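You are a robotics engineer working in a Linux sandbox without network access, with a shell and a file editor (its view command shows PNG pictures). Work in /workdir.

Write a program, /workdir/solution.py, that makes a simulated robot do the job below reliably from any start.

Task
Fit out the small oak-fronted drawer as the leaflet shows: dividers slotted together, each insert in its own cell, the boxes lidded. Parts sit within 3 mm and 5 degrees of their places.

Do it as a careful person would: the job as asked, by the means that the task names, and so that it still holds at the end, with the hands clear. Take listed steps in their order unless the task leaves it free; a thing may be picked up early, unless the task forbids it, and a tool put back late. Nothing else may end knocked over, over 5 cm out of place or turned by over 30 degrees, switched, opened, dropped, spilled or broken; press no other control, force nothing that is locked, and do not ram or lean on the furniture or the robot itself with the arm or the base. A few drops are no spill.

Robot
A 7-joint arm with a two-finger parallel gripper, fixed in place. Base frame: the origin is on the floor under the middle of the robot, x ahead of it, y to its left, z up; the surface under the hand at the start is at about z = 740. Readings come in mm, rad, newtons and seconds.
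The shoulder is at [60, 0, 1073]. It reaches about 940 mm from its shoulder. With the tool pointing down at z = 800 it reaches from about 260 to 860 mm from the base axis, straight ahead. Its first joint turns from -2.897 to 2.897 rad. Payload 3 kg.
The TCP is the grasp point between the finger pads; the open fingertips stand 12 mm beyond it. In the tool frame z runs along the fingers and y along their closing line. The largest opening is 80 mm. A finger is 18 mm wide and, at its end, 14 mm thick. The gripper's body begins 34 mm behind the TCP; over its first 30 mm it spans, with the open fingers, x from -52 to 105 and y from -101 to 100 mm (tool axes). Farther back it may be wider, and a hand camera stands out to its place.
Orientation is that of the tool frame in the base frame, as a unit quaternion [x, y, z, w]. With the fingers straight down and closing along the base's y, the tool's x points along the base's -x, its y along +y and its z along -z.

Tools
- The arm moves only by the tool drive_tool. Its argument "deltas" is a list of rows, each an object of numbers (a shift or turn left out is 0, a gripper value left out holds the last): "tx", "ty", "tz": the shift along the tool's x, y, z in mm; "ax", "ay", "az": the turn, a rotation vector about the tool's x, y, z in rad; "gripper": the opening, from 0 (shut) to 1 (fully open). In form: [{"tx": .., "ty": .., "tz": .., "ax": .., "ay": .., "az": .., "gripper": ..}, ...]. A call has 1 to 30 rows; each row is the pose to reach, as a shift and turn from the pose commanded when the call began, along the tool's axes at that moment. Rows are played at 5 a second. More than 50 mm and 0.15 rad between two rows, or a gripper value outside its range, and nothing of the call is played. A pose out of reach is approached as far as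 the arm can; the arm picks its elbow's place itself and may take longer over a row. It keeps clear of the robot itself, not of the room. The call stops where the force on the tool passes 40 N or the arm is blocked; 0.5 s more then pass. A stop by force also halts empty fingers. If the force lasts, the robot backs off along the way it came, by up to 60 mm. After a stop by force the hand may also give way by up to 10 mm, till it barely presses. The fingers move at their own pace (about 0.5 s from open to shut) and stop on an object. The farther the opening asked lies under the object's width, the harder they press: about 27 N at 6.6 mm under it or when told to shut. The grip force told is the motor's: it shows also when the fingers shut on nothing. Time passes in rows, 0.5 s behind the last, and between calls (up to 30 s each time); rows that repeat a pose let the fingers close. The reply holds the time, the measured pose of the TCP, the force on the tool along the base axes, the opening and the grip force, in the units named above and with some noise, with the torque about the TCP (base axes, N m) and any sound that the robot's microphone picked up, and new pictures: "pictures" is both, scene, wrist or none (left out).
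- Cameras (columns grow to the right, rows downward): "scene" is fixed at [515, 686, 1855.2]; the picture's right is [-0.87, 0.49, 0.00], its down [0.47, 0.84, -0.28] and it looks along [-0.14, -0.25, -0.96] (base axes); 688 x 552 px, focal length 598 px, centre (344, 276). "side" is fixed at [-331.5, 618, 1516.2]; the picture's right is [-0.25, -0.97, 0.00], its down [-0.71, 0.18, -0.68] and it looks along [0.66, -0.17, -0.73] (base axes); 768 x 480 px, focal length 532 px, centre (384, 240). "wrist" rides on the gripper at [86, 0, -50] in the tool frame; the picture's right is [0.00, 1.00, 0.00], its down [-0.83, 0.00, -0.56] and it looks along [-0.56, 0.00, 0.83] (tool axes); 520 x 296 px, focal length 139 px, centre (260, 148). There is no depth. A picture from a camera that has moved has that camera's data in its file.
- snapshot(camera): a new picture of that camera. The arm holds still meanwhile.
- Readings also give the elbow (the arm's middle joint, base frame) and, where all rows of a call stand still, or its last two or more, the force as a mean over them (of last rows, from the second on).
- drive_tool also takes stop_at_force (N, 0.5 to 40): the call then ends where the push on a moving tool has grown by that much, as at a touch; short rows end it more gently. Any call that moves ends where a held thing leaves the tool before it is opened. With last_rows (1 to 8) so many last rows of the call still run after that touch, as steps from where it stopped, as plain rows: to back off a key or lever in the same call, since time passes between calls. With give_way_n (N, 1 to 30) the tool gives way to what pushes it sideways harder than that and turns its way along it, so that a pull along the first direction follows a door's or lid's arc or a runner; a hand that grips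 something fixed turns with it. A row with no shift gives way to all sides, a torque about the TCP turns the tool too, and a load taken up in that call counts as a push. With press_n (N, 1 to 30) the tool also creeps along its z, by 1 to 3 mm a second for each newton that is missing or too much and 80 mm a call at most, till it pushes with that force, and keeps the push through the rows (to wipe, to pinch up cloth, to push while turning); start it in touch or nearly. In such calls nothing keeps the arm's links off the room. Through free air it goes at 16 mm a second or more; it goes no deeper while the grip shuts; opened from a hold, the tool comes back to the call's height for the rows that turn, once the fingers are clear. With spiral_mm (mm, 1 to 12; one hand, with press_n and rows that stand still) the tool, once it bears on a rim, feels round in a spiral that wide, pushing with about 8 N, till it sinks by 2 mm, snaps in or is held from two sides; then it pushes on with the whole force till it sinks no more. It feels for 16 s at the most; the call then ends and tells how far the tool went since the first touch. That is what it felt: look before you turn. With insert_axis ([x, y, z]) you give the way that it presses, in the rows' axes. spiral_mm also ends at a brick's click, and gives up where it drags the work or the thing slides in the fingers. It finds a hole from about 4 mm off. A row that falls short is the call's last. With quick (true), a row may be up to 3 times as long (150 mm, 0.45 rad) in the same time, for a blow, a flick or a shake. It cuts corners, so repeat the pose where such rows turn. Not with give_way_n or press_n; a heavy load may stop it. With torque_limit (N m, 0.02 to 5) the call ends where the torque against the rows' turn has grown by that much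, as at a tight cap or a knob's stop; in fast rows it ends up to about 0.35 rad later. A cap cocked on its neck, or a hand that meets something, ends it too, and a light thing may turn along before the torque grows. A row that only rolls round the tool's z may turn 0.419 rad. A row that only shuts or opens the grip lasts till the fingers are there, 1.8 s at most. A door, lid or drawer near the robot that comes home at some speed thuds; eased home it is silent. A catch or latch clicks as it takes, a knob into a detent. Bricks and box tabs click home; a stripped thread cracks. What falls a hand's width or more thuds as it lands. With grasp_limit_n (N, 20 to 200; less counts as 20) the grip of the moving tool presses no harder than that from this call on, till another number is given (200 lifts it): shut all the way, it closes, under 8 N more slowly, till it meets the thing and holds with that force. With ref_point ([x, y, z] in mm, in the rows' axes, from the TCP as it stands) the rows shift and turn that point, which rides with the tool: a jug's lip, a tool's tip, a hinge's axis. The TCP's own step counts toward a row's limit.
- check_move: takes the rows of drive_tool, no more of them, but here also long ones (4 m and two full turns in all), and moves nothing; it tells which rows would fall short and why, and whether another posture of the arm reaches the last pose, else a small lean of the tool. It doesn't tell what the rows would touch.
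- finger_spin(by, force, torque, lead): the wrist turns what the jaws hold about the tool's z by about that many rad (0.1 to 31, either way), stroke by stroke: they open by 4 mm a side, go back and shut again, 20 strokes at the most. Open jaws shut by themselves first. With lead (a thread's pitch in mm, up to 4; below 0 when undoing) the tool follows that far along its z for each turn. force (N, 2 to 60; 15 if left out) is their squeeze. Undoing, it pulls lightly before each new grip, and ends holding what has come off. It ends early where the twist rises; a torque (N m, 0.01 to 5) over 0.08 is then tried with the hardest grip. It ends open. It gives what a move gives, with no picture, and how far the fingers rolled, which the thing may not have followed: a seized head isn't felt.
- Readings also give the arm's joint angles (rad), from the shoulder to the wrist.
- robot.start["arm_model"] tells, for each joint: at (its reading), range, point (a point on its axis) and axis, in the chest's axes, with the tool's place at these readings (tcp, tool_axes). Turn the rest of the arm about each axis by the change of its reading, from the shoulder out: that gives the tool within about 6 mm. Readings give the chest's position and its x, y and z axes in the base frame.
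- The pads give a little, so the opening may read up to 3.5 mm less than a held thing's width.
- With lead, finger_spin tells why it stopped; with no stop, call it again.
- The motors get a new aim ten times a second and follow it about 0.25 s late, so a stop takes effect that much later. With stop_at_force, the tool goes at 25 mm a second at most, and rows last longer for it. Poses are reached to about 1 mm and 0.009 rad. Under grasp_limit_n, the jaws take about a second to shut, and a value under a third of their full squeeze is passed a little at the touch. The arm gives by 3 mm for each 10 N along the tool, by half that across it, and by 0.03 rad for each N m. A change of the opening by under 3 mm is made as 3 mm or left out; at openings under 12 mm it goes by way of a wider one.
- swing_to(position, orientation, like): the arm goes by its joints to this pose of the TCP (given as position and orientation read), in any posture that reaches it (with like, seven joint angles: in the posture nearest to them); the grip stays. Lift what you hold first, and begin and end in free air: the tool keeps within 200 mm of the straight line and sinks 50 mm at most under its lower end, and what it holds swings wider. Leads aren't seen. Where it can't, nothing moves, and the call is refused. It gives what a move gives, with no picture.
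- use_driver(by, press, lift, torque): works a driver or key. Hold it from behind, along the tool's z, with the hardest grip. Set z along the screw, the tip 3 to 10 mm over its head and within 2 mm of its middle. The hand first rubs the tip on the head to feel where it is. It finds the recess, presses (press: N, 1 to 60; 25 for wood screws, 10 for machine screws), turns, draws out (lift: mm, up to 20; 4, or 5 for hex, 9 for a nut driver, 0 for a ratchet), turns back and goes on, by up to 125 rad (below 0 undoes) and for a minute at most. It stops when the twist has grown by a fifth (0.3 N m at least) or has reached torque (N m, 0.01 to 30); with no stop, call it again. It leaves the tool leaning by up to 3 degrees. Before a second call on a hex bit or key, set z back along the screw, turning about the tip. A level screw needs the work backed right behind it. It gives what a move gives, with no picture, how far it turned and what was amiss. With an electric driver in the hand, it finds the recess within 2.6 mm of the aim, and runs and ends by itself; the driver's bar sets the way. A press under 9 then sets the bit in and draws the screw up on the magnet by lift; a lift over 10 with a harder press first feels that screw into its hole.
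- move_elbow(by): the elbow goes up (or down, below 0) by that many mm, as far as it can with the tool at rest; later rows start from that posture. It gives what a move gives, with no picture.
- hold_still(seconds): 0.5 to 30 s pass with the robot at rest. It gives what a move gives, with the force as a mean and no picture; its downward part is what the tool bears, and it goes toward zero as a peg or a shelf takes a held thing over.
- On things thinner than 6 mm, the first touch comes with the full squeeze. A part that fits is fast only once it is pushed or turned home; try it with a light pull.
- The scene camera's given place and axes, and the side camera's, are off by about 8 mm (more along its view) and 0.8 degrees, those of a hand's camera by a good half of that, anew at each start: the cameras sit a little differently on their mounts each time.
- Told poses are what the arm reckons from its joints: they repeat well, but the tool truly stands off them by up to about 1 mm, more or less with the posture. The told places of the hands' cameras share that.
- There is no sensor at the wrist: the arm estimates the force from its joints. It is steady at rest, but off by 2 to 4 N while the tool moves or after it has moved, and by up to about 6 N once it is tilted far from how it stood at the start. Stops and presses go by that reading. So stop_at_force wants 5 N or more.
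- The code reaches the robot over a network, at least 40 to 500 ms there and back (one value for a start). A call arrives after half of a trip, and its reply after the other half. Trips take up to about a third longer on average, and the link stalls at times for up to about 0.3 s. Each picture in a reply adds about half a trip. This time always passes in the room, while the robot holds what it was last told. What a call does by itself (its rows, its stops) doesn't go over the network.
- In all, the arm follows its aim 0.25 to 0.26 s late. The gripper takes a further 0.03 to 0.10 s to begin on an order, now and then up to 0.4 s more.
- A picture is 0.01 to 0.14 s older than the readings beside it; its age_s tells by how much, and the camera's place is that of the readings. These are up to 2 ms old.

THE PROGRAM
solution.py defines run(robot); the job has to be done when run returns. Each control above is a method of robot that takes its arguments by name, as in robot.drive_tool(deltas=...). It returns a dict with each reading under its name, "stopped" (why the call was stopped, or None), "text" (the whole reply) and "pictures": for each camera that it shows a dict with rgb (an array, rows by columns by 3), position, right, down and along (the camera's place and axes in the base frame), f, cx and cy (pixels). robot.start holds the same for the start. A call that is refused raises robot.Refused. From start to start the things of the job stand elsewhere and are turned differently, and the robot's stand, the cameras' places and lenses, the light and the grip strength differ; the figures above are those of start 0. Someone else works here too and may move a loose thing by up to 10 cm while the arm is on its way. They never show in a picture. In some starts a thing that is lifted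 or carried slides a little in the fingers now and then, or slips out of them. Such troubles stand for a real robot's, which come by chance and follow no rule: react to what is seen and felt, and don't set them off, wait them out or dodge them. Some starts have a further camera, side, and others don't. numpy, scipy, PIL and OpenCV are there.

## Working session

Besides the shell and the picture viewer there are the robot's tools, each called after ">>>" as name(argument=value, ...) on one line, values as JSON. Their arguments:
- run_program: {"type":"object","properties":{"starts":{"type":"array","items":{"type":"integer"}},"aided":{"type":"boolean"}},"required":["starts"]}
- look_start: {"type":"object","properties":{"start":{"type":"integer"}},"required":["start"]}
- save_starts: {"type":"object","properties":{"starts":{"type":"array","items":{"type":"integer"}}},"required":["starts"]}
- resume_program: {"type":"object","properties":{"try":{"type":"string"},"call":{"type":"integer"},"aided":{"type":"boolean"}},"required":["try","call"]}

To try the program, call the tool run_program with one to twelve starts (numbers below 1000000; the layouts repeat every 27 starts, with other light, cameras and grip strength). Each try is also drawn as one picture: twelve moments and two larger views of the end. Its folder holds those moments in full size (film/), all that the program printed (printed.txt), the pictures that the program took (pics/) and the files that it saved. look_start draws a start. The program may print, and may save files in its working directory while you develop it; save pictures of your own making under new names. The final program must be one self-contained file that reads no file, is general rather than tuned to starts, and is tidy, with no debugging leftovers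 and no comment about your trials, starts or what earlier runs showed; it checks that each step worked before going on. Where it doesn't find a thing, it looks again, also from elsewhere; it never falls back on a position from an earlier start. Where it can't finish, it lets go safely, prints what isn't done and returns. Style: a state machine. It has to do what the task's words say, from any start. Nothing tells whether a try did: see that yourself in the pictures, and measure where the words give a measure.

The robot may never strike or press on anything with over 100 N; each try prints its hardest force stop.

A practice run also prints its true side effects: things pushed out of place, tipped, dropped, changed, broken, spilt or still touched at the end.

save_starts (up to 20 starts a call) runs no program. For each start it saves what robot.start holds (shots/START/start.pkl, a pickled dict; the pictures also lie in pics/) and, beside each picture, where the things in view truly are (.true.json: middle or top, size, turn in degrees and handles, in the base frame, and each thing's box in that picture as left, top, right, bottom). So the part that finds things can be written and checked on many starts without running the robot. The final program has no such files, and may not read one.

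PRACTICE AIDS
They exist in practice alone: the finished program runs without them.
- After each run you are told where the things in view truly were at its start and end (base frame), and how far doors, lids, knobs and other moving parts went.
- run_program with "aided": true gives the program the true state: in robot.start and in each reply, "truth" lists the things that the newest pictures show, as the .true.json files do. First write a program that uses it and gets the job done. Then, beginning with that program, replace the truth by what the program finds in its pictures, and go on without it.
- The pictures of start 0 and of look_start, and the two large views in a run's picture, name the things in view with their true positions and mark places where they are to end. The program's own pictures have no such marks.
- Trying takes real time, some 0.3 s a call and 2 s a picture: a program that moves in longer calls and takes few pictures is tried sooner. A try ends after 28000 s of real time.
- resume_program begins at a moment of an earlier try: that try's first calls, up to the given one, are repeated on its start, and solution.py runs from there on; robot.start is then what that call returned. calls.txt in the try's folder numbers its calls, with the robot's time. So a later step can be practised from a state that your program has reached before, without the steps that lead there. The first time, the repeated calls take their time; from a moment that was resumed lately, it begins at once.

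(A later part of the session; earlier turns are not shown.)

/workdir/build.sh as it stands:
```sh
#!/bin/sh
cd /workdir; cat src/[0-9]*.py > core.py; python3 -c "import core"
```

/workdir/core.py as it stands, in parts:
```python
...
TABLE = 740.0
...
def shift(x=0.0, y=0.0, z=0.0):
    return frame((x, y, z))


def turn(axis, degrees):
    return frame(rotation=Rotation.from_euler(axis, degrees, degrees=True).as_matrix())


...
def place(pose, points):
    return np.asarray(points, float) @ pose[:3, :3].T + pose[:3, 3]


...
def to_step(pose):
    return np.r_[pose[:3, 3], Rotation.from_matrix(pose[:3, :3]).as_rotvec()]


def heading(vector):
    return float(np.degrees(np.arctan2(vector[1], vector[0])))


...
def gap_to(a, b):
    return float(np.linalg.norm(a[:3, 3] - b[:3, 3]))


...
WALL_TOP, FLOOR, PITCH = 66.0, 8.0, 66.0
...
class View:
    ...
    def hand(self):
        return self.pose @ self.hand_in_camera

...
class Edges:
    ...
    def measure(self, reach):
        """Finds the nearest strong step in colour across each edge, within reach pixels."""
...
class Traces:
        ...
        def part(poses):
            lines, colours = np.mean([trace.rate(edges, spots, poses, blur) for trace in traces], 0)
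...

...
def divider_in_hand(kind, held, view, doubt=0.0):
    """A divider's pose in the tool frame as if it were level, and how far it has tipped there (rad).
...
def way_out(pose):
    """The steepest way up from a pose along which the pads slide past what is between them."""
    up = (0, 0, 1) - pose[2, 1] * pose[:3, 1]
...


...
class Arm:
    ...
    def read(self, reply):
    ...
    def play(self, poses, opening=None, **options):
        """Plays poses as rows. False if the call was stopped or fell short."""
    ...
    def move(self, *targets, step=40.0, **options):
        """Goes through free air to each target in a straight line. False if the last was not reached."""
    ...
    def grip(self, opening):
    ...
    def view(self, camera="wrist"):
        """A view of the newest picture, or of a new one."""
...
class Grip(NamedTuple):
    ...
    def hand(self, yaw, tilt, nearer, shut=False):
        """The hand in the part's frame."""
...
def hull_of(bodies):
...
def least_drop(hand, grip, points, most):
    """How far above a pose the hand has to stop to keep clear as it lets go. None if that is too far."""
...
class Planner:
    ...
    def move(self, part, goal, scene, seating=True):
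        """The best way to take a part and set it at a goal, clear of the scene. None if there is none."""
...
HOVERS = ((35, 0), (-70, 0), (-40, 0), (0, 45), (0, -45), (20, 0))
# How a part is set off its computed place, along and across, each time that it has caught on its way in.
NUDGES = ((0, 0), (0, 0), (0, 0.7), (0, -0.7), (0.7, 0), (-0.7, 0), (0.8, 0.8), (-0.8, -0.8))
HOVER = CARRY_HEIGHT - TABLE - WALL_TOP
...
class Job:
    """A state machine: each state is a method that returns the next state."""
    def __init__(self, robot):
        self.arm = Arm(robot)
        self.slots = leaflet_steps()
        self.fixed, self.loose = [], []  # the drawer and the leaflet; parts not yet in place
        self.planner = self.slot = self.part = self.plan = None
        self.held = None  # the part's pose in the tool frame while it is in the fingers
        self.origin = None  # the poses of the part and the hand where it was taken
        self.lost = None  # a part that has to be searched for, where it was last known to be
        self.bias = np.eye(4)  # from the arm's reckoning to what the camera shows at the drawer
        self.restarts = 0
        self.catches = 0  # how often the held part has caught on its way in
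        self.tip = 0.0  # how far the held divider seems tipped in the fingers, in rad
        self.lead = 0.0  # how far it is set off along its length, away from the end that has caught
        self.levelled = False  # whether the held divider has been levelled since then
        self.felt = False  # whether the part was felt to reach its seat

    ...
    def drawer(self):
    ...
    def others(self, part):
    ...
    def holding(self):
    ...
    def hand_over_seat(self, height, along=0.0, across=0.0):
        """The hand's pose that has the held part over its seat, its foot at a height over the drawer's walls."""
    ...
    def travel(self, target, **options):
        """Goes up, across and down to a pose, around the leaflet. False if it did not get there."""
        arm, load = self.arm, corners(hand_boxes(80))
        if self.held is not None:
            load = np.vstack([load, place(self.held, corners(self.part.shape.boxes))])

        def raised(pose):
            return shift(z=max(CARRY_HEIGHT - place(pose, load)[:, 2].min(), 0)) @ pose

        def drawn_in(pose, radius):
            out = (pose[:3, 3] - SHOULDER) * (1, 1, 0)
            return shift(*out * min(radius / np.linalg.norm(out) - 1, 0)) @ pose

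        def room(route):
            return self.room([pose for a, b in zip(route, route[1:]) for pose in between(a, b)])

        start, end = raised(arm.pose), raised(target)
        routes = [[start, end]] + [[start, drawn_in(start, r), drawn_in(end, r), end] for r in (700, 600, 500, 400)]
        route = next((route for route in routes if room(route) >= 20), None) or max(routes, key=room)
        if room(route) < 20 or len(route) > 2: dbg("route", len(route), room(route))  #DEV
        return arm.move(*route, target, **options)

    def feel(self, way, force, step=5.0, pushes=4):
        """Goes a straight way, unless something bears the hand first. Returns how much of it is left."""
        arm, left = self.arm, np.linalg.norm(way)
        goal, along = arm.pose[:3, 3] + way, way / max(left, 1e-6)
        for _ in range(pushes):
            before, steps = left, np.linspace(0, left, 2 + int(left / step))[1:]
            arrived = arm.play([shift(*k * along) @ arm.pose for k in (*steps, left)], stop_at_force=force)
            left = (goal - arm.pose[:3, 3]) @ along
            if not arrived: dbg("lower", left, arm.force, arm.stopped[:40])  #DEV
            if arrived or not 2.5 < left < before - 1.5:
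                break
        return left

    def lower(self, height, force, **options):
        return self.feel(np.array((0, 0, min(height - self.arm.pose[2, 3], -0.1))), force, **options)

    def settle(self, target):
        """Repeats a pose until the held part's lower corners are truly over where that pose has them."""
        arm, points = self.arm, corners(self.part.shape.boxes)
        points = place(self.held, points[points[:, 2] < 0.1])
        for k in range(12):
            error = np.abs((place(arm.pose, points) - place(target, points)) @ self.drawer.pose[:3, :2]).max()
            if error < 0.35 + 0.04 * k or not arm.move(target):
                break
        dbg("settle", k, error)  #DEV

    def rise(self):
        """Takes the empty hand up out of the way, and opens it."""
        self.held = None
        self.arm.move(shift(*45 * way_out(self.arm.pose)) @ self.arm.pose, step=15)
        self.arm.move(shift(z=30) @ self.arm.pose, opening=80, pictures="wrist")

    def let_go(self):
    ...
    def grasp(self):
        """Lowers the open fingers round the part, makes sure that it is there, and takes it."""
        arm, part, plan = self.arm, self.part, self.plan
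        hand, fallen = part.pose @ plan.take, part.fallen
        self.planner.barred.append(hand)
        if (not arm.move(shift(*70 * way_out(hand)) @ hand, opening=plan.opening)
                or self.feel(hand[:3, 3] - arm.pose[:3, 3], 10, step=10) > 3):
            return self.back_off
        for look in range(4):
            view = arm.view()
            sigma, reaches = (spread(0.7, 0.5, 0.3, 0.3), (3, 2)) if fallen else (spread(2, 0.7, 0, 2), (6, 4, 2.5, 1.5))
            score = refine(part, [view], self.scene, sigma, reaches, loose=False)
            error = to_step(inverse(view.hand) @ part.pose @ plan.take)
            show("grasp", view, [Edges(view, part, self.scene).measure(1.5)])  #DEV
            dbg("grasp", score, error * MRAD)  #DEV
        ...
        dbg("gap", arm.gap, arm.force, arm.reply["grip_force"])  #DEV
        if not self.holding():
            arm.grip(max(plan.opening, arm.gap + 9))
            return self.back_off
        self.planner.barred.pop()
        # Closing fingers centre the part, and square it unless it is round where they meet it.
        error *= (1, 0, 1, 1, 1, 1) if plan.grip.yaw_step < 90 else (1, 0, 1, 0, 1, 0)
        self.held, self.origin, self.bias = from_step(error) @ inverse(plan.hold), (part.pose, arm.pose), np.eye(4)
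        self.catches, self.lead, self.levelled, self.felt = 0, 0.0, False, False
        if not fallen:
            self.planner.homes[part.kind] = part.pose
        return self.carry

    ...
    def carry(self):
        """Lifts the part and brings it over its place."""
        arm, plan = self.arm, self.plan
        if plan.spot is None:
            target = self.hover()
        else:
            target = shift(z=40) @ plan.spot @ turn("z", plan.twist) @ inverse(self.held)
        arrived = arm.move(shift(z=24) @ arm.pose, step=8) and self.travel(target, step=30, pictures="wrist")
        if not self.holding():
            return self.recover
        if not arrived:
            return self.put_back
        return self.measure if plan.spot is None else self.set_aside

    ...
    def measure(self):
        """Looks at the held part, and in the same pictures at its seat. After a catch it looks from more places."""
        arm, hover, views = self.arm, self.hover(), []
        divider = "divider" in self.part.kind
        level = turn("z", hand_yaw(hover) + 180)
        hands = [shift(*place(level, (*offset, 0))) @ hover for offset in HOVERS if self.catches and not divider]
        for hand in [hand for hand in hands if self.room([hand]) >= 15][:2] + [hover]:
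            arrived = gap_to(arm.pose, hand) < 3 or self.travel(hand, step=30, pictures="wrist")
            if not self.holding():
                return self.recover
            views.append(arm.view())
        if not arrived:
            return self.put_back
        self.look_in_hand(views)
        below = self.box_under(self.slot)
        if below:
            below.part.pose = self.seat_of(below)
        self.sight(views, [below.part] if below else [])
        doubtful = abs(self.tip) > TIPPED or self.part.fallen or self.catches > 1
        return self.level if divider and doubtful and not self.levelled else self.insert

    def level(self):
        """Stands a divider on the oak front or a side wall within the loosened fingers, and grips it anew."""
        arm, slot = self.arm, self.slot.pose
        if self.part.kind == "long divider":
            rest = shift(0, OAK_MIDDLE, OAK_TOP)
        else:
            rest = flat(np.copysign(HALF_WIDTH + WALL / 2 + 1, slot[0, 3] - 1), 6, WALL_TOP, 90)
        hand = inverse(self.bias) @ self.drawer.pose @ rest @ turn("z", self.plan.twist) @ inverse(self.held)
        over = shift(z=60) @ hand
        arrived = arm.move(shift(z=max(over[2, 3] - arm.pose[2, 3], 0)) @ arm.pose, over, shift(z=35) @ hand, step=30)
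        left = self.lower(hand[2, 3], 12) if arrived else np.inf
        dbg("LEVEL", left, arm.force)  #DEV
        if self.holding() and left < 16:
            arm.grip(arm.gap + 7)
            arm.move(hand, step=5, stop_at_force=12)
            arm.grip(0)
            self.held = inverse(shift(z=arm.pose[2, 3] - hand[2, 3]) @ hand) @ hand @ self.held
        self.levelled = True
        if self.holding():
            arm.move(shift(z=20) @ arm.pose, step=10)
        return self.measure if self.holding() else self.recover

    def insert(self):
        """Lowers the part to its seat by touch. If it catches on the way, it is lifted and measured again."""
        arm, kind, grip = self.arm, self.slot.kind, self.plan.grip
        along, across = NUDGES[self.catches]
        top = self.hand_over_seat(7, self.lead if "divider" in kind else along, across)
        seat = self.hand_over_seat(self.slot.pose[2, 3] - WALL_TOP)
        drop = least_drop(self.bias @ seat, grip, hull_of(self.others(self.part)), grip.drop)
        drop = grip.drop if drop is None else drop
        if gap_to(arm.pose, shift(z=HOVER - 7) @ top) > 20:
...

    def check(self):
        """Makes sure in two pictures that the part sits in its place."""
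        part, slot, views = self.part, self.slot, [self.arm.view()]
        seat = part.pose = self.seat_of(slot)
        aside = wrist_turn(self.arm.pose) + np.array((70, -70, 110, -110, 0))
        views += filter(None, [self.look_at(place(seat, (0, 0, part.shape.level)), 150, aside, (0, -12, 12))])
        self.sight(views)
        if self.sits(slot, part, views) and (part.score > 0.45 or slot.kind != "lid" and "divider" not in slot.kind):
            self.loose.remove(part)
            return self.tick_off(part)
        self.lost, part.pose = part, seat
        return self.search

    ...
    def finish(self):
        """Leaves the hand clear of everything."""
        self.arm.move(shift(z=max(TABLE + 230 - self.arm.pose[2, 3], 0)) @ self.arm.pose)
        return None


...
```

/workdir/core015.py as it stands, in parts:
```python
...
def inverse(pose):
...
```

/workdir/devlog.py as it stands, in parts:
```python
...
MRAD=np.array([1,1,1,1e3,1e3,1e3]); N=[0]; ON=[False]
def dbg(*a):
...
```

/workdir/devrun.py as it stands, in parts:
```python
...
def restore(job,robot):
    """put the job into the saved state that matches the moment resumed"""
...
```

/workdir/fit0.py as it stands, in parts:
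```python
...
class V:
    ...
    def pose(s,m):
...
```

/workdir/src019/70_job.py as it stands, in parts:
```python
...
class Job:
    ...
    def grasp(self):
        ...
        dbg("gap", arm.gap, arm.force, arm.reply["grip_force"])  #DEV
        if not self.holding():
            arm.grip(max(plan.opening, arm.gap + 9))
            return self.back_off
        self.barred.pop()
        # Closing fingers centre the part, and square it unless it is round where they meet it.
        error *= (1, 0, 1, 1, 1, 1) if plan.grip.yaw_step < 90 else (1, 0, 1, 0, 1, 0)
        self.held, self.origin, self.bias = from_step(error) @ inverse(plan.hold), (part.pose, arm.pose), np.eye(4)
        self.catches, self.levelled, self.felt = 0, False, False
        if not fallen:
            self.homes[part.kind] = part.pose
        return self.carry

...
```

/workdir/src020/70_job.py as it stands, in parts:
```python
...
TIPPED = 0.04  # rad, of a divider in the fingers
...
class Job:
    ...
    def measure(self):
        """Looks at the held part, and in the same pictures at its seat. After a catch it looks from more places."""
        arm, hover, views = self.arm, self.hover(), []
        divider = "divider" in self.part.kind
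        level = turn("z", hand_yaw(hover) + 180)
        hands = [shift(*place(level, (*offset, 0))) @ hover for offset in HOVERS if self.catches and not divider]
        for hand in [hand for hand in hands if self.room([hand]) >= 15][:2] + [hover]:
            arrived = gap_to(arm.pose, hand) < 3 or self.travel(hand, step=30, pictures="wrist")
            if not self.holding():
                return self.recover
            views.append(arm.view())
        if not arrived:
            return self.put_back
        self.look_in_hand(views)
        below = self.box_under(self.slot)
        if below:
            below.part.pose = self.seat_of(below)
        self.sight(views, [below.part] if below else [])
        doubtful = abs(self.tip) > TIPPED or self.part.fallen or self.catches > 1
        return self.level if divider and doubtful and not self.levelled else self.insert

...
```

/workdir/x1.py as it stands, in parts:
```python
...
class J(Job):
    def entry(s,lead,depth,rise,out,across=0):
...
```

>>> resume_program(try="020_start124", call=121)

```text
start 124: the program ran to its end; ended at 405 s after 90 calls; force stops 0; side effects: dr short2 is still touched; picture: runs/024_start124/film.png
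truly, at the start (base frame, mm): long divider middle [250.0, 599.0, 766.0], turned 45.0 degrees; long divider middle [339.0, 510.0, 766.0], turned 45.0 degrees; short divider middle [220.0, 629.0, 766.0], turned 45.0 degrees; short divider middle [279.0, 569.0, 766.0], turned 45.0 degrees; short divider middle [309.0, 539.0, 766.0], turned 45.0 degrees; walnut box middle [699.0, 213.0, 768.0], turned -45.0 degrees; walnut lid middle [478.0, 126.0, 754.0], turned -60.0 degrees; walnut box middle [844.0, 369.0, 768.0], turned 141.0 degrees; walnut lid middle [628.0, 37.0, 754.0], turned 68.0 degrees; walnut box middle [797.0, 195.0, 768.0], turned -65.0 degrees; walnut lid middle [716.0, -41.0, 754.0], turned 0.0 degrees; steel brush cup middle [912.0, 219.0, 783.0], turned -173.0 degrees; cherry lipstick block middle [618.0, 169.0, 774.0], turned 86.0 degrees; steel brush cup middle [911.0, 38.0, 783.0], turned 26.0 degrees; cherry lipstick block middle [777.0, 41.0, 774.0], turned 35.0 degrees; black ring stand middle [679.0, 454.0, 776.0], turned -137.0 degrees
truly, at the end (base frame, mm): long divider middle [479.0, 338.0, 768.0], turned 135.0 degrees; long divider middle [525.0, 384.0, 768.0], turned 135.0 degrees; short divider middle [549.0, 314.0, 768.0], turned 45.0 degrees; short divider middle [279.0, 569.0, 766.0], turned 45.0 degrees; short divider middle [533.0, 392.0, 871.0], turned -135.0 degrees; walnut box middle [699.0, 213.0, 768.0], turned -45.0 degrees; walnut lid middle [478.0, 126.0, 754.0], turned -60.0 degrees; walnut box middle [844.0, 369.0, 768.0], turned 141.0 degrees; walnut lid middle [628.0, 37.0, 754.0], turned 68.0 degrees; walnut box middle [797.0, 195.0, 768.0], turned -65.0 degrees; walnut lid middle [716.0, -41.0, 754.0],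 turned 0.0 degrees; steel brush cup middle [912.0, 219.0, 783.0], turned -173.0 degrees; cherry lipstick block middle [618.0, 169.0, 774.0], turned 86.0 degrees; steel brush cup middle [911.0, 38.0, 783.0], turned 26.0 degrees; cherry lipstick block middle [777.0, 41.0, 774.0], turned 35.0 degrees; black ring stand middle [679.0, 454.0, 776.0], turned -137.0 degrees
tip0 -5
0 tips -4 -7 2 [0.5, -0.2, 0.3, 0.8, 3.8] [0.5, 0.2, -0.8, 4.1, 0.1] [0.6, 0.4, -0.4, 2.2, 0.1] False
    shift [ 0.1 -0.1]
1 tips -1 -11 3 [0.0, -0.1, -0.2, -0.6, 1.3] [0.0, 0.1, -0.6, 1.1, 1.5] [-0.0, 0.3, 0.2, 1.1, 1.5] False
    shift [0.4 0. ]
2 tips -2 -11 1 [0.1, 0.4, 0.7, -1.8, -1.6] [-0.4, 0.2, -0.2, -1.6, -0.8] [-0.6, -0.0, -0.0, 0.3, -0.8] False
    shift [-0.1 -0.1]
3 tips 4 -5 1 [0.3, 0.1, -0.6, -3.6, -0.0] [-0.8, -0.0, 0.4, -2.6, 0.7] [-0.4, 0.1, -0.4, -0.7, -1.1] False
    shift [ 0.8 -0.1]
0 tips 0 1 1 [-0.5, -0.1, 0.5, 0.9, 2.7] [0.3, 0.2, -0.7, -1.1, 1.1] [0.2, 0.2, -0.3, -1.1, 1.1] False
    shift [0.  0.3]
-0.6 tips 1 2 6 [-0.5, 0.0, 0.1, -0.9, 0.8] [0.9, -0.3, -0.9, -2.9, 1.7] [0.8, -0.1, -1.1, -1.8, 1.7] False
    shift [-0.1 -0.3]
-1.2 tips -1 15 122 [0.3, 0.4, 0.0, -0.6, 1.2] [2.1, -0.0, -3.4, -3.0, 1.3] [-0.0, 0.0, -0.0, 0.0, 0.0] True
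    shift [-0.4  0.2]
-1.8 tips 11 55 None [0.4, 0.3, -0.1, 1.3, -0.1] [2.4, 0.3, -3.0, -9.1, 2.6] False
    shift [-0.2  0.1]
cpu 4 calls 91
```

```bash
cd /workdir && for r in 116 118 121 131; do echo $r $(grep "^STATE measure" runs/020_start$r/dbg.txt | head -7 | awk '{print $NF}'); done; cat > x2.py <<'E'
import sys; sys.path.insert(0,'/workdir')
import devrun, core, numpy as np, x1
from core import *
class J(x1.J):
    def insert(s):
        arm=s.arm; lead=1.3; end=np.sign(place(inverse(s.held),(86,0,0))[0])
        top=s.entry(lead,-7,12,-1.5); arm.move(shift(z=39)@top,step=20); arm.move(shift(z=12)@top,top,step=12)
        arm.play([s.entry(lead,d,12,-1.5) for d in np.linspace(-4,10,7)]+[s.entry(lead,10,12,o) for o in (-.4,.7,.7)]+[s.entry(lead,10,r,o) for r,o in zip(np.linspace(12,0,9),[.7]*6+[.5,.2,0])],stop_at_force=15)
        D=30 if 'long' in s.part.kind else 16
        arm.play([s.entry(lead,d,0,0) for d in np.linspace(13,D,7)],stop_at_force=15); zero=s.entry(0,D,0,0)@s.held; out=[]
        for l in (1.3,2,2.7,3.4,4,2,1,.3,-.4,-1,-1.6,1.3):
            arm.play([s.entry(l,D,0,0)]*2); out.append(f"{l:g}:{(inverse(zero)@arm.pose@s.held)[0,3]*end:.1f}")
        print(s.part.kind[:2],'cam',round(heading((inverse(s.drawer.pose)@arm.pose)[:3,0])),'eye',round(abs(place(inverse(s.held),(86,0,0))[0])),*out)
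        seat=s.hand_over_seat(-58); drop=least_drop(s.bias@seat,s.plan.grip,hull_of(s.others(s.part)),s.plan.grip.drop)
        s.lower(seat[2,3]+drop,8); s.felt=True; s.let_go(); return s.check
    def choose(s):
        return None if len(s.placed)>=4 else Job.choose(s)
    def run(s): Job.run(s)
def run(robot): devrun.run(robot,J)
E
python3 - <<'E'
p='/workdir/src/70_job.py'; s=open(p).read()
s=s.replace("goal, along = arm.pose[:3, 3] + way, way / max(left, 1e-6)","goal, along = arm.aim[:3, 3] + way, way / max(left, 1e-6)")
s=s.replace("shift(*k * along) @ arm.pose for k","shift(*k * along) @ arm.aim for k")
s=s.replace("min(height - self.arm.pose[2, 3], -0.1)","min(height - self.arm.aim[2, 3], -0.1)")
s=s.replace("self.feel(hand[:3, 3] - arm.pose[:3, 3], 10, step=10)","self.feel(hand[:3, 3] - arm.aim[:3, 3], 10, step=10)")
s=s.replace("self.arm.move(shift(*45 * way_out(self.arm.pose)) @ self.arm.pose, step=15)","self.arm.move(shift(*45 * way_out(self.arm.aim)) @ self.arm.aim, step=15)")
s=s.replace("shift(z=30) @ self.arm.pose","shift(z=30) @ self.arm.aim").replace("arm.move(shift(z=24) @ arm.pose","arm.move(shift(z=24) @ arm.aim").replace("arm.move(shift(z=20) @ arm.pose","arm.move(shift(z=20) @ arm.aim")
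s=s.replace("start, end = raised(arm.pose), raised(target)","start, end = raised(arm.aim), raised(target)")
s=s.replace("shift(z=max(over[2, 3] - arm.pose[2, 3], 0)) @ arm.pose","shift(z=max(over[2, 3] - arm.aim[2, 3], 0)) @ arm.aim")
s=s.replace("self.arm.move(shift(z=max(TABLE + 230 - self.arm.pose[2, 3], 0)) @ self.arm.pose)","self.arm.move(shift(z=max(TABLE + 230 - self.arm.aim[2, 3], 0)) @ self.arm.aim)")
open(p,'w').write(s)
E
./build.sh; sed -i 's/x1/x2/' solution.py
```

```text
116 18 32 51 71 90 110 117
118 20 38 56 81 99 118 131
121 18 41 63 69 90 95 107
131 20 43 67 78 85 104 127
```

>>> run_program(starts=[116,118,121,131])

```text
start 116: the program ran to its end; ended at 303 s after 125 calls; force stops 0; side effects: none; picture: runs/025_start116/film.png
truly, at the start (base frame, mm): long divider middle [250.0, 599.0, 766.0], turned 45.0 degrees; long divider middle [339.0, 510.0, 766.0], turned 45.0 degrees; short divider middle [220.0, 629.0, 766.0], turned 45.0 degrees; short divider middle [279.0, 569.0, 766.0], turned 45.0 degrees; short divider middle [309.0, 539.0, 766.0], turned 45.0 degrees; walnut box middle [608.0, 488.0, 768.0], turned 115.0 degrees; walnut lid middle [628.0, 164.0, 754.0], turned -13.0 degrees; walnut box middle [837.0, 117.0, 768.0], turned 52.0 degrees; walnut lid middle [659.0, 53.0, 754.0], turned -41.0 degrees; walnut box middle [701.0, 403.0, 768.0], turned -49.0 degrees; walnut lid middle [758.0, -100.0, 754.0], turned -176.0 degrees; steel brush cup middle [752.0, 285.0, 783.0], turned 35.0 degrees; cherry lipstick block middle [685.0, 233.0, 774.0], turned -50.0 degrees; steel brush cup middle [922.0, 237.0, 783.0], turned 59.0 degrees; cherry lipstick block middle [784.0, 24.0, 774.0], turned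 -160.0 degrees; black ring stand middle [717.0, 124.0, 776.0], turned -57.0 degrees
truly, at the end (base frame, mm): long divider middle [479.0, 337.0, 768.0], turned 135.0 degrees; long divider middle [526.0, 384.0, 768.0], turned 135.0 degrees; short divider middle [549.0, 314.0, 768.0], turned 45.0 degrees; short divider middle [279.0, 569.0, 766.0], turned 45.0 degrees; short divider middle [503.0, 360.0, 768.0], turned -135.0 degrees; walnut box middle [608.0, 488.0, 768.0], turned 115.0 degrees; walnut lid middle [628.0, 164.0, 754.0], turned -13.0 degrees; walnut box middle [837.0, 117.0, 768.0], turned 52.0 degrees; walnut lid middle [659.0, 53.0, 754.0], turned -41.0 degrees; walnut box middle [701.0, 403.0, 768.0], turned -49.0 degrees; walnut lid middle [758.0, -100.0, 754.0], turned -176.0 degrees; steel brush cup middle [752.0, 285.0, 783.0], turned 35.0 degrees; cherry lipstick block middle [685.0, 233.0, 774.0], turned -50.0 degrees; steel brush cup middle [922.0, 237.0, 783.0], turned 59.0 degrees; cherry lipstick block middle [784.0, 24.0, 774.0], turned -160.0 degrees; black ring stand middle [717.0, 124.0, 776.0], turned -57.0 degrees
lo cam 0 eye 87 1.3:1.0 2:1.0 2.7:1.0 3.4:1.1 4:1.2 2:1.3 1:1.2 0.3:-0.2 -0.4:-0.2 -1:-0.1 -1.6:-0.3 1.3:1.2
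lo cam 0 eye 88 1.3:0.8 2:0.8 2.7:0.8 3.4:0.8 4:0.9 2:0.9 1:0.9 0.3:0.9 -0.4:-0.4 -1:-0.4 -1.6:-0.4 1.3:1.0
sh cam -90 eye 87 1.3:0.2 2:0.1 2.7:0.1 3.4:0.6 4:0.9 2:0.9 1:1.1 0.3:0.4 -0.4:-0.0 -1:-0.0 -1.6:-0.6 1.3:0.6
sh cam 90 eye 88 1.3:1.4 2:1.4 2.7:1.5 3.4:1.5 4:2.0 2:2.1 1:1.2 0.3:0.8 -0.4:0.7 -1:0.8 -1.6:0.8 1.3:1.3
Not done: short divider at (-66, 0); box at (33, -66); box at (99, 0);
cpu 51 calls 126

start 118: the program ran to its end; ended at 295 s after 125 calls; force stops 0; side effects: none; picture: runs/025_start118/film.png
truly, at the start (base frame, mm): long divider middle [600.0, 247.0, 766.0], turned 0.0 degrees; long divider middle [600.0, 121.0, 766.0], turned 0.0 degrees; short divider middle [600.0, 289.0, 766.0], turned 0.0 degrees; short divider middle [600.0, 205.0, 766.0], turned 0.0 degrees; short divider middle [600.0, 163.0, 766.0], turned 0.0 degrees; walnut box middle [727.0, -541.0, 768.0], turned -93.0 degrees; walnut lid middle [448.0, -321.0, 754.0], turned -4.0 degrees; walnut box middle [713.0, -408.0, 768.0], turned -87.0 degrees; walnut lid middle [530.0, -396.0, 754.0], turned -176.0 degrees; walnut box middle [580.0, -527.0, 768.0], turned 148.0 degrees; walnut lid middle [443.0, -443.0, 754.0], turned -82.0 degrees; steel brush cup middle [885.0, -359.0, 783.0], turned -20.0 degrees; cherry lipstick block middle [431.0, -234.0, 774.0], turned -20.0 degrees; steel brush cup middle [595.0, -312.0, 783.0], turned 20.0 degrees; cherry lipstick block middle [769.0, -246.0, 774.0], turned 76.0 degrees; black ring stand middle [458.0, -629.0, 776.0], turned -139.0 degrees
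truly, at the end (base frame, mm): long divider middle [576.0, -101.0, 768.0], turned 90.0 degrees; long divider middle [642.0, -101.0, 768.0], turned 90.0 degrees; short divider middle [609.0, -167.0, 768.0], turned 0.0 degrees; short divider middle [600.0, 205.0, 766.0], turned 0.0 degrees; short divider middle [609.0, -101.0, 768.0], turned 0.0 degrees; walnut box middle [727.0, -541.0, 768.0], turned -93.0 degrees; walnut lid middle [448.0, -321.0, 754.0], turned -4.0 degrees; walnut box middle [713.0, -408.0, 768.0], turned -87.0 degrees; walnut lid middle [530.0, -396.0, 754.0], turned -176.0 degrees; walnut box middle [580.0, -527.0, 768.0], turned 148.0 degrees; walnut lid middle [443.0, -443.0, 754.0], turned -82.0 degrees; steel brush cup middle [885.0, -359.0, 783.0], turned -20.0 degrees; cherry lipstick block middle [431.0, -234.0, 774.0], turned -20.0 degrees; steel brush cup middle [595.0, -312.0, 783.0], turned 20.0 degrees; cherry lipstick block middle [769.0, -246.0, 774.0], turned 76.0 degrees; black ring stand middle [458.0, -629.0, 776.0], turned -139.0 degrees
lo cam 0 eye 98 1.3:1.1 2:1.1 2.7:1.1 3.4:1.1 4:1.1 2:1.1 1:1.1 0.3:0.5 -0.4:-0.2 -1:-0.3 -1.6:-0.3 1.3:0.7
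lo cam 0 eye 98 1.3:0.8 2:0.9 2.7:0.9 3.4:0.9 4:1.6 2:1.6 1:1.1 0.3:1.1 -0.4:0.7 -1:0.7 -1.6:0.7 1.3:0.6
sh cam -90 eye 96 1.3:1.0 2:1.0 2.7:0.9 3.4:1.2 4:1.2 2:1.1 1:0.9 0.3:-0.1 -0.4:-0.1 -1:-0.1 -1.6:-0.1 1.3:0.9
sh cam -90 eye 96 1.3:0.6 2:0.6 2.7:0.3 3.4:0.3 4:1.5 2:1.2 1:0.9 0.3:0.0 -0.4:0.0 -1:-0.1 -1.6:-0.2 1.3:0.8
Not done: short divider at (-66, 0); box at (33, -66); box at (99, 0);
cpu 52 calls 126

start 121: the program ran to its end; ended at 379 s after 152 calls; force stops 0; side effects: none; picture: runs/025_start121/film.png
truly, at the start (base frame, mm): long divider middle [214.0, 634.0, 766.0], turned 45.0 degrees; long divider middle [303.0, 545.0, 766.0], turned 45.0 degrees; short divider middle [185.0, 664.0, 766.0], turned 45.0 degrees; short divider middle [244.0, 605.0, 766.0], turned 45.0 degrees; short divider middle [274.0, 575.0, 766.0], turned 45.0 degrees; walnut box middle [764.0, 248.0, 768.0], turned 69.0 degrees; walnut lid middle [520.0, 151.0, 754.0], turned -45.0 degrees; walnut box middle [661.0, 287.0, 768.0], turned -38.0 degrees; walnut lid middle [603.0, 81.0, 754.0], turned -60.0 degrees; walnut box middle [797.0, 152.0, 768.0], turned -32.0 degrees; walnut lid middle [708.0, -61.0, 754.0], turned -28.0 degrees; steel brush cup middle [730.0, 337.0, 783.0], turned -43.0 degrees; cherry lipstick block middle [596.0, 193.0, 774.0], turned -52.0 degrees; steel brush cup middle [931.0, 234.0, 783.0], turned 109.0 degrees; cherry lipstick block middle [737.0, 50.0, 774.0], turned 20.0 degrees; black ring stand middle [889.0, 108.0, 776.0], turned 155.0 degrees
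truly, at the end (base frame, mm): long divider middle [444.0, 370.0, 768.0], turned 135.0 degrees; long divider middle [491.0, 416.0, 768.0], turned 135.0 degrees; short divider middle [513.0, 346.0, 768.0], turned 45.0 degrees; short divider middle [244.0, 605.0, 766.0], turned 45.0 degrees; short divider middle [468.0, 393.0, 768.0], turned -135.0 degrees; walnut box middle [764.0, 248.0, 768.0], turned 69.0 degrees; walnut lid middle [520.0, 151.0, 754.0], turned -45.0 degrees; walnut box middle [661.0, 287.0, 768.0], turned -38.0 degrees; walnut lid middle [603.0, 81.0, 754.0], turned -60.0 degrees; walnut box middle [797.0, 152.0, 768.0], turned -32.0 degrees; walnut lid middle [708.0, -61.0, 754.0], turned -28.0 degrees; steel brush cup middle [730.0, 337.0, 783.0], turned -43.0 degrees; cherry lipstick block middle [596.0, 193.0, 774.0], turned -52.0 degrees; steel brush cup middle [931.0, 234.0, 783.0], turned 109.0 degrees; cherry lipstick block middle [737.0, 50.0, 774.0], turned 20.0 degrees; black ring stand middle [889.0, 108.0, 776.0], turned 155.0 degrees
lo cam 0 eye 95 1.3:1.3 2:1.3 2.7:1.3 3.4:1.7 4:2.3 2:2.2 1:1.2 0.3:1.0 -0.4:1.0 -1:0.9 -1.6:1.0 1.3:1.0
lo cam 0 eye 95 1.3:0.7 2:0.7 2.7:0.7 3.4:0.8 4:1.5 2:1.5 1:1.5 0.3:0.1 -0.4:0.1 -1:0.1 -1.6:0.1 1.3:0.4
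sh cam -90 eye 94 1.3:0.4 2:0.4 2.7:0.5 3.4:0.7 4:2.3 2:2.4 1:0.8 0.3:0.8 -0.4:0.8 -1:0.4 -1.6:0.4 1.3:1.1
sh cam 90 eye 95 1.3:1.5 2:1.5 2.7:1.5 3.4:1.5 4:1.8 2:1.8 1:0.6 0.3:0.6 -0.4:0.6 -1:0.6 -1.6:0.7 1.3:1.2
Not done: short divider at (-66, 0); box at (33, -66); box at (99, 0);
cpu 69 calls 153

start 131: the program ran to its end; ended at 375 s after 169 calls; force stops 0; side effects: none; picture: runs/025_start131/film.png
truly, at the start (base frame, mm): long divider middle [108.0, 740.0, 766.0], turned 45.0 degrees; long divider middle [197.0, 651.0, 766.0], turned 45.0 degrees; short divider middle [79.0, 770.0, 766.0], turned 45.0 degrees; short divider middle [138.0, 711.0, 766.0], turned 45.0 degrees; short divider middle [168.0, 681.0, 766.0], turned 45.0 degrees; walnut box middle [589.0, 332.0, 768.0], turned 15.0 degrees; walnut lid middle [257.0, 356.0, 754.0], turned 50.0 degrees; walnut box middle [815.0, 437.0, 768.0], turned 146.0 degrees; walnut lid middle [596.0, 168.0, 754.0], turned -145.0 degrees; walnut box middle [667.0, 252.0, 768.0], turned 133.0 degrees; walnut lid middle [707.0, 130.0, 754.0], turned 92.0 degrees; steel brush cup middle [657.0, 427.0, 783.0], turned -49.0 degrees; cherry lipstick block middle [455.0, 291.0, 774.0], turned -38.0 degrees; steel brush cup middle [518.0, 566.0, 783.0], turned 40.0 degrees; cherry lipstick block middle [648.0, 44.0, 774.0], turned 21.0 degrees; black ring stand middle [403.0, 227.0, 776.0], turned -36.0 degrees
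truly, at the end (base frame, mm): long divider middle [341.0, 478.0, 768.0], turned 135.0 degrees; long divider middle [387.0, 524.0, 768.0], turned 135.0 degrees; short divider middle [411.0, 454.0, 768.0], turned -135.0 degrees; short divider middle [138.0, 711.0, 766.0], turned 45.0 degrees; short divider middle [364.0, 501.0, 768.0], turned -135.0 degrees; walnut box middle [589.0, 332.0, 768.0], turned 15.0 degrees; walnut lid middle [257.0, 356.0, 754.0], turned 50.0 degrees; walnut box middle [815.0, 437.0, 768.0], turned 146.0 degrees; walnut lid middle [596.0, 168.0, 754.0], turned -145.0 degrees; walnut box middle [667.0, 252.0, 768.0], turned 133.0 degrees; walnut lid middle [707.0, 130.0, 754.0], turned 92.0 degrees; steel brush cup middle [657.0, 427.0, 783.0], turned -49.0 degrees; cherry lipstick block middle [455.0, 291.0, 774.0], turned -38.0 degrees; steel brush cup middle [518.0, 566.0, 783.0], turned 40.0 degrees; cherry lipstick block middle [648.0, 44.0, 774.0], turned 21.0 degrees; black ring stand middle [403.0, 227.0, 776.0], turned -36.0 degrees
lo cam 0 eye 92 1.3:0.9 2:0.9 2.7:1.0 3.4:1.0 4:2.0 2:2.1 1:1.1 0.3:1.1 -0.4:0.9 -1:1.0 -1.6:0.9 1.3:1.0
lo cam 0 eye 93 1.3:1.0 2:1.1 2.7:1.5 3.4:2.3 4:2.4 2:2.4 1:2.4 0.3:1.6 -0.4:0.6 -1:0.8 -1.6:0.0 1.3:1.7
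lo cam 0 eye 93 1.3:1.0 2:1.5 2.7:1.5 3.4:1.5 4:1.7 2:1.7 1:1.6 0.3:0.8 -0.4:0.4 -1:0.4 -1.6:0.4 1.3:1.0
sh cam 90 eye 92 1.3:0.8 2:0.9 2.7:0.8 3.4:1.3 4:1.6 2:1.6 1:0.7 0.3:0.7 -0.4:0.2 -1:0.2 -1.6:-0.3 1.3:0.7
sh cam 90 eye 92 1.3:0.8 2:0.8 2.7:0.9 3.4:1.0 4:2.1 2:2.1 1:1.0 0.3:0.5 -0.4:0.5 -1:0.4 -1.6:0.4 1.3:1.0
Not done: short divider at (-66, 0); box at (33, -66); box at (99, 0);
cpu 66 calls 170
```

```bash
cd /workdir && python3 - <<'E'
p='/workdir/src/70_job.py'; s=open(p).read()
a=s.index("    def settle(self, target):"); b=s.index("    def rise(self):")
s=s[:a]+s[b:]
a=s.index("    def insert(self):"); b=s.index("    def check(self):")
s=s[:a]+'''    def thread(self):
        """Enters a divider end by end: the near end is felt to its groove's bottom, then the far end is lowered."""
        arm, across = self.arm, ACROSS[self.catches]
        half, end = self.part.shape.hull[:, 0].max(), np.sign(self.held[0, 0])

        def hand(depth, rise, along):
            hinge = self.held @ shift(end * half, 0, depth)
            tipped = hinge @ turn("y", end * np.degrees(rise / 2 / half)) @ inverse(hinge)
            return self.hand_over_seat(-depth, end * along, across) @ tipped

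        def lag():
            return end * (inverse(arm.pose @ self.held) @ arm.aim @ self.held)[0, 3]

        along = -4.0 if self.catches else -1.0
        if not (self.come_down(hand(-7, 12, along))
                and arm.play([hand(depth, 12, along) for depth in range(-4, 11, 2)], stop_at_force=12)):
            return self.withdraw
        for along in np.arange(along + 2.5, 7):
            arm.play([hand(10, 12, along)] * 2)
            dbg("push", along, lag())  #DEV
            if lag() > 1.1:
                break
        entered = arm.play([hand(10, rise, along) for rise in np.linspace(12, 0, 9)], stop_at_force=15)
        dbg("turned", lag(), to_step(inverse(arm.aim) @ arm.pose) * MRAD)  #DEV
        along -= lag() + 0.55
        if not (entered and arm.play([hand(depth, 0, along) for depth in (10, 12, 15, 17)], stop_at_force=12)):
            return self.withdraw
        # An end that hangs on a wall takes little force, but bends the wrist and tips the divider in the fingers.
        bend = to_step(inverse(arm.aim @ self.held) @ arm.pose @ self.held)
        tip = divider_in_hand(self.part.kind, self.held, arm.view())[1] - self.tip
        dbg("thread", along, bend * MRAD, tip * 1e3)  #DEV
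        return self.withdraw if bend[2] > 2.5 or abs(bend[4]) > 0.009 or abs(tip) > 0.03 else self.seat

    def insert(self):
        """Brings any other part to just over its place."""
        return self.seat if self.come_down(self.hand_over_seat(7)) else self.withdraw

    def seat(self):
        """Lowers the part to its seat by touch, feeling round for the way in where it meets a rim, and lets go."""
        arm, kind, grip = self.arm, self.slot.kind, self.plan.grip
        seat = self.hand_over_seat(self.slot.pose[2, 3] - WALL_TOP)
        drop = least_drop(self.bias @ seat, grip, hull_of(self.others(self.part)), grip.drop)
        drop = grip.drop if drop is None else drop
        press, enough = 0 if drop else 2, 1.6 + 0.15 * self.catches if kind == "lid" else 8
        left = self.lower(seat[2, 3] + drop - press, 6) - press
        dbg("insert", left, "drop", drop, arm.force, arm.gap)  #DEV
        if left > enough and "divider" not in kind and self.holding():
            arm.play([arm.aim] * 3, press_n=8, spiral_mm=4, insert_axis=(-arm.aim[2, :3]).tolist())
            left = arm.pose[2, 3] - seat[2, 3] - drop
            dbg("SPIRAL", left, to_step(inverse(seat) @ arm.pose) * MRAD, arm.reply["text"].split("\\n")[-1])  #DEV
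        if left > enough or not self.holding():
            return self.withdraw
        self.felt = True
        self.let_go()
        return self.check

    def withdraw(self):
        """Lifts a part that has caught on its way in, to measure it again."""
        arm, height = self.arm, self.hand_over_seat(25)[2, 3]
        dbg("CAUGHT", self.part.kind, self.catches, height - 18 - arm.pose[2, 3])  #DEV
        self.catches, self.levelled = self.catches + 1, False
        if self.holding():
            arm.move(shift(z=max(height - arm.aim[2, 3], 10)) @ arm.aim, step=10)
        if not self.holding():
            return self.recover
        return self.measure if self.catches < len(ACROSS) else self.put_back

'''+s[b:]
s=s.replace('''    def rise(self):''','''    def come_down(self, top):
        """Brings the held part to a pose over the drawer, from straight above. False if it touched something."""
        above = shift(z=HOVER - 7) @ top
        if gap_to(self.arm.aim, above) > 20:
            self.arm.move(above, step=20)
        return self.arm.move(shift(z=15) @ top, top, step=12, stop_at_force=12)

    def rise(self):''')
s=s.replace('''        return self.level if divider and doubtful and not self.levelled else self.insert''','''        if not divider:
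            return self.insert
        return self.level if doubtful and not self.levelled else self.thread''')
s=s.replace('''# How a part is set off its computed place, along and across, each time that it has caught on its way in.
NUDGES = ((0, 0), (0, 0), (0, 0.7), (0, -0.7), (0.7, 0), (-0.7, 0), (0.8, 0.8), (-0.8, -0.8))''','''# How far a divider is set off its computed line, each time that it has caught on its way in.
ACROSS = (0, 0, 0.8, -0.8, 0, 0)''')
s=s.replace('''        self.lead = 0.0  # how far it is set off along its length, away from the end that has caught
''','')
s=s.replace("self.catches, self.lead, self.levelled, self.felt = 0, 0.0, False, False","self.catches, self.levelled, self.felt = 0, False, False")
open(p,'w').write(s)
E
./build.sh; grep "^STATE measure" runs/020_start121/dbg.txt | awk '{print $NF}' | tr '\n' ' '; cat > x3.py <<'E'
import sys; sys.path.insert(0,'/workdir')
import devrun, core, numpy as np
from core import *
OFF=((2,0),(0,2.5),(-2.5,0),(-2,-2),(3.5,1))
class J(Job):
    def run(s):
        devrun.restore(s,s.arm.robot); arm=s.arm; s.measure(); seat=s.hand_over_seat(s.slot.pose[2,3]-WALL_TOP)
        for o in OFF:
            s.come_down(s.hand_over_seat(7,*o)); left=s.lower(seat[2,3]-2,6)-2; t=arm.reply['t']; sp=''
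            if left>1.6:
                arm.play([arm.aim]*3,press_n=8,spiral_mm=4,insert_axis=(-arm.aim[2,:3]).tolist()); sp=arm.reply['text'].split('\n')[-1][:230]
            print(o,round(left,1),(to_step(inverse(seat)@arm.pose)*MRAD).round(1),round(arm.reply['t']-t,1),arm.force); core.dbg('SP',sp)
            s.catches=0; s.withdraw(); s.catches=0; h=s.held; b=s.hand_over_seat(0); s.measure(); print('   held',(to_step(inverse(h)@s.held)*MRAD).round(1),'shift',to_step(inverse(b)@s.hand_over_seat(0))[:2].round(1))
            seat=s.hand_over_seat(s.slot.pose[2,3]-WALL_TOP)
def run(robot):
    import builtins; devrun.run(robot,J)
E
sed -i 's/x2/x3/' solution.py; grep -n "^plan cup\|^STATE measure" runs/020_start118/dbg.txt | grep -A1 "plan cup at (99" | head -2 | cut -c1-50
```

```text
18 41 63 69 90 95 107 114 122 130 152 177 192 205 218 224 235 242 254 270 278 295 311 315 326 348 364 393 408 422 401:plan cup at (99, 66) [ 885.23 -357.83  740.  ]
409:STATE measure 699.4 call 289
```

>>> resume_program(try="020_start121", call=218)

```text
start 121: the program ran to its end; ended at 599 s after 28 calls; force stops 0; side effects: dr lid0 is still touched; picture: runs/026_start121/film.png
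truly, at the start (base frame, mm): long divider middle [214.0, 634.0, 766.0], turned 45.0 degrees; long divider middle [303.0, 545.0, 766.0], turned 45.0 degrees; short divider middle [185.0, 664.0, 766.0], turned 45.0 degrees; short divider middle [244.0, 605.0, 766.0], turned 45.0 degrees; short divider middle [274.0, 575.0, 766.0], turned 45.0 degrees; walnut box middle [764.0, 248.0, 768.0], turned 69.0 degrees; walnut lid middle [520.0, 151.0, 754.0], turned -45.0 degrees; walnut box middle [661.0, 287.0, 768.0], turned -38.0 degrees; walnut lid middle [603.0, 81.0, 754.0], turned -60.0 degrees; walnut box middle [797.0, 152.0, 768.0], turned -32.0 degrees; walnut lid middle [708.0, -61.0, 754.0], turned -28.0 degrees; steel brush cup middle [730.0, 337.0, 783.0], turned -43.0 degrees; cherry lipstick block middle [596.0, 193.0, 774.0], turned -52.0 degrees; steel brush cup middle [931.0, 234.0, 783.0], turned 109.0 degrees; cherry lipstick block middle [737.0, 50.0, 774.0], turned 20.0 degrees; black ring stand middle [889.0, 108.0, 776.0], turned 155.0 degrees
truly, at the end (base frame, mm): long divider middle [467.0, 412.0, 768.0], turned 132.0 degrees; long divider middle [516.0, 456.0, 768.0], turned 132.0 degrees; short divider middle [536.0, 385.0, 768.0], turned 42.0 degrees; short divider middle [448.0, 483.0, 768.0], turned -138.0 degrees; short divider middle [492.0, 434.0, 768.0], turned -138.0 degrees; walnut box middle [559.0, 360.0, 776.0], turned 132.0 degrees; walnut lid middle [462.0, 363.0, 866.0], turned -47.0 degrees; walnut box middle [465.0, 365.0, 776.0], turned -47.0 degrees; walnut lid middle [603.0, 81.0, 754.0], turned -60.0 degrees; walnut box middle [470.0, 459.0, 776.0], turned 42.0 degrees; walnut lid middle [708.0, -61.0, 754.0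], turned -28.0 degrees; steel brush cup middle [733.0, 388.0, 783.0], turned -42.0 degrees; cherry lipstick block middle [596.0, 193.0, 774.0], turned -52.0 degrees; steel brush cup middle [931.0, 234.0, 783.0], turned 109.0 degrees; cherry lipstick block middle [737.0, 50.0, 774.0], turned 20.0 degrees; black ring stand middle [889.0, 108.0, 776.0], turned 155.0 degrees
(2, 0) 3.8 [-4.4  1.1  1.8  3.2 -0.5 -1.4] 8.0 [-0.2 -1.2  1.3]
   held [ 0.4 -0.2  0.3  3.3  1.5 10.1] shift [-1.9  0.1]
(0, 2.5) 5.5 [-2.4  1.3  1.7 -2.1  8.1  1.3] 3.5 [-0.3 -2.2  0.2]
   held [-0.1  0.1 -0.2  2.4  1.4 -0.2] shift [0.3 0.7]
(-2.5, 0) 5.7 [-0.7  1.6  1.6 -6.6  7.9 -8.3] 10.2 [-0.9 -1.1  2.5]
   held [ 0.1 -0.  -0.1  4.   1.3 -0.7] shift [2.2 1. ]
(-2, -2) 5.5 [ 1.9  1.   1.4 -9.3  1.6  8. ] 8.1 [-0.4 -0.6  1.4]
   held [ 0.   0.   0.1 -0.3  0.4 -8.1] shift [5.2 0.5]
(3.5, 1) -1.1 [-4.1 -0.4  1.3 -4.9 -4.7 -5.8] 0.0 [-2.7 -2.3  2.5]
   held [-0.   0.  -0.1  0.5  0.9  2. ] shift [-1.6 -0.7]
cpu 2 calls 29
```

```bash
cd /workdir && grep SP runs/026_start121/dbg.txt | cut -c1-250; python3 mkstate.py core020 020_start118 289; python3 - <<'E'
p='/workdir/src/70_job.py'; s=open(p).read()
a=s.index("    def withdraw(self):"); b=s.index("    def check(self):")
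s=s[:a]+'''    def withdraw(self):
        """Lifts a part that has caught on its way in, to measure it again. A divider will have tipped."""
        arm, height = self.arm, self.hand_over_seat(HOVER + 15)[2, 3]
        dbg("CAUGHT", self.part.kind, self.catches, height - HOVER - 15 - arm.pose[2, 3])  #DEV
        self.catches += 1
        if self.holding():
            arm.move(shift(z=max(height - arm.aim[2, 3], 10)) @ arm.aim, step=10)
        if not self.holding():
            return self.recover
        if self.catches == len(ACROSS):
            return self.put_back
        return self.level if "divider" in self.part.kind else self.measure

'''+s[b:]
s=s.replace("doubtful = abs(self.tip) > TIPPED or self.part.fallen or self.catches > 1","doubtful = abs(self.tip) > TIPPED or self.part.fallen")
open(p,'w').write(s)
E
./build.sh; sed -i 's/^OFF=.*/OFF=((0,0),(2.5,0),(0,2.5),(-2.5,0),(0,-2.5),(3,3))/' x3.py
```

```text
SP stopped in row 3: it sank and bears again, or is held from two sides; the commanded pose is now the measured one
SP stopped in row 3: it sank and bears again, or is held from two sides; the commanded pose is now the measured one
SP stopped in row 3: it sank and bears again, or is held from two sides; the commanded pose is now the measured one
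SP stopped in row 3: it sank and bears again, or is held from two sides; the commanded pose is now the measured one
SP 
020_start118 289 measure 699.4
```

>>> resume_program(try="020_start118", call=289)

```text
start 118: the program ran to its end; ended at 816 s after 34 calls; force stops 0; side effects: dr cup0 is still touched; picture: runs/027_start118/film.png
truly, at the start (base frame, mm): long divider middle [600.0, 247.0, 766.0], turned 0.0 degrees; long divider middle [600.0, 121.0, 766.0], turned 0.0 degrees; short divider middle [600.0, 289.0, 766.0], turned 0.0 degrees; short divider middle [600.0, 205.0, 766.0], turned 0.0 degrees; short divider middle [600.0, 163.0, 766.0], turned 0.0 degrees; walnut box middle [727.0, -541.0, 768.0], turned -93.0 degrees; walnut lid middle [448.0, -321.0, 754.0], turned -4.0 degrees; walnut box middle [713.0, -408.0, 768.0], turned -87.0 degrees; walnut lid middle [530.0, -396.0, 754.0], turned -176.0 degrees; walnut box middle [580.0, -527.0, 768.0], turned 148.0 degrees; walnut lid middle [443.0, -443.0, 754.0], turned -82.0 degrees; steel brush cup middle [885.0, -359.0, 783.0], turned -20.0 degrees; cherry lipstick block middle [431.0, -234.0, 774.0], turned -20.0 degrees; steel brush cup middle [595.0, -312.0, 783.0], turned 20.0 degrees; cherry lipstick block middle [769.0, -246.0, 774.0], turned 76.0 degrees; black ring stand middle [458.0, -629.0, 776.0], turned -139.0 degrees
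truly, at the end (base frame, mm): long divider middle [577.0, -100.0, 768.0], turned 90.0 degrees; long divider middle [643.0, -100.0, 768.0], turned 90.0 degrees; short divider middle [610.0, -165.0, 768.0], turned 0.0 degrees; short divider middle [610.0, -33.0, 768.0], turned -180.0 degrees; short divider middle [610.0, -100.0, 768.0], turned 0.0 degrees; walnut box middle [610.0, -67.0, 776.0], turned 0.0 degrees; walnut lid middle [609.0, -67.0, 811.0], turned 0.0 degrees; walnut box middle [543.0, -132.0, 776.0], turned -90.0 degrees; walnut lid middle [543.0, -133.0, 811.0], turned -180.0 degrees; walnut box middle [610.0, -199.0, 776.0], turned -90.0 degrees; walnut lid middle [610.0, -199.0, 811.0], turned -91.0 degrees; steel brush cup middle [676.0, -199.0, 894.0], turned 45.0 degrees; cherry lipstick block middle [676.0, -133.0, 782.0], turned 0.0 degrees; steel brush cup middle [677.0, 0.0, 791.0], turned 61.0 degrees; cherry lipstick block middle [676.0, -66.0, 782.0], turned 90.0 degrees; black ring stand middle [543.0, 0.0, 784.0], turned -90.0 degrees
(0, 0) 56.6 [-32.8   0.6 -42.7  27.5   5.    6.9] 17.2 [-1.  -2.9  6.2]
   held [   9.3   -3.1    2.3  -36.9 -124.9   -0.2] shift [1.  0.3]
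(2.5, 0) 57.4 [-25.1   4.8 -30.  -71.3  -8.9 -45.2] 15.3 [0.4 0.  0.8]
   held [-7.   2.2 -0.1 15.4 50.3 -0.1] shift [-3.1 -0.2]
(0, 2.5) 55.0 [-27.5   3.8 -45.2  10.2   4.  -14. ] 17.2 [-1.5 -4.3  7.1]
   held [  13.7   -5.     3.9  -35.9 -105.8    0.1] shift [7.  0.9]
(-2.5, 0) 0.5 [ 0.4  0.3 -0.8 -4.6 -2.8 -0.7] 0.0 [-0.7  0.8  4.9]
   held [0.  0.4 0.3 0.5 0.4 0. ] shift [-0.  -0.3]
(0, -2.5) 0.8 [-0.2 -2.  -0.7 -3.5 -8.4 -1.9] 0.0 [-1.3  0.9  5.1]
   held [-0.   0.8  0.4  5.3  5.   0.1] shift [ 0.5 -0.5]
(3, 3) 0.9 [-0.4  1.9 -0.8  6.2 -3.2 -3.4] 0.0 [-0.6  0.6  4.9]
   held [-5.1  1.7 -0.9 10.3 23.5  0. ] shift [-3.9  0.2]
cpu 2 calls 35
```

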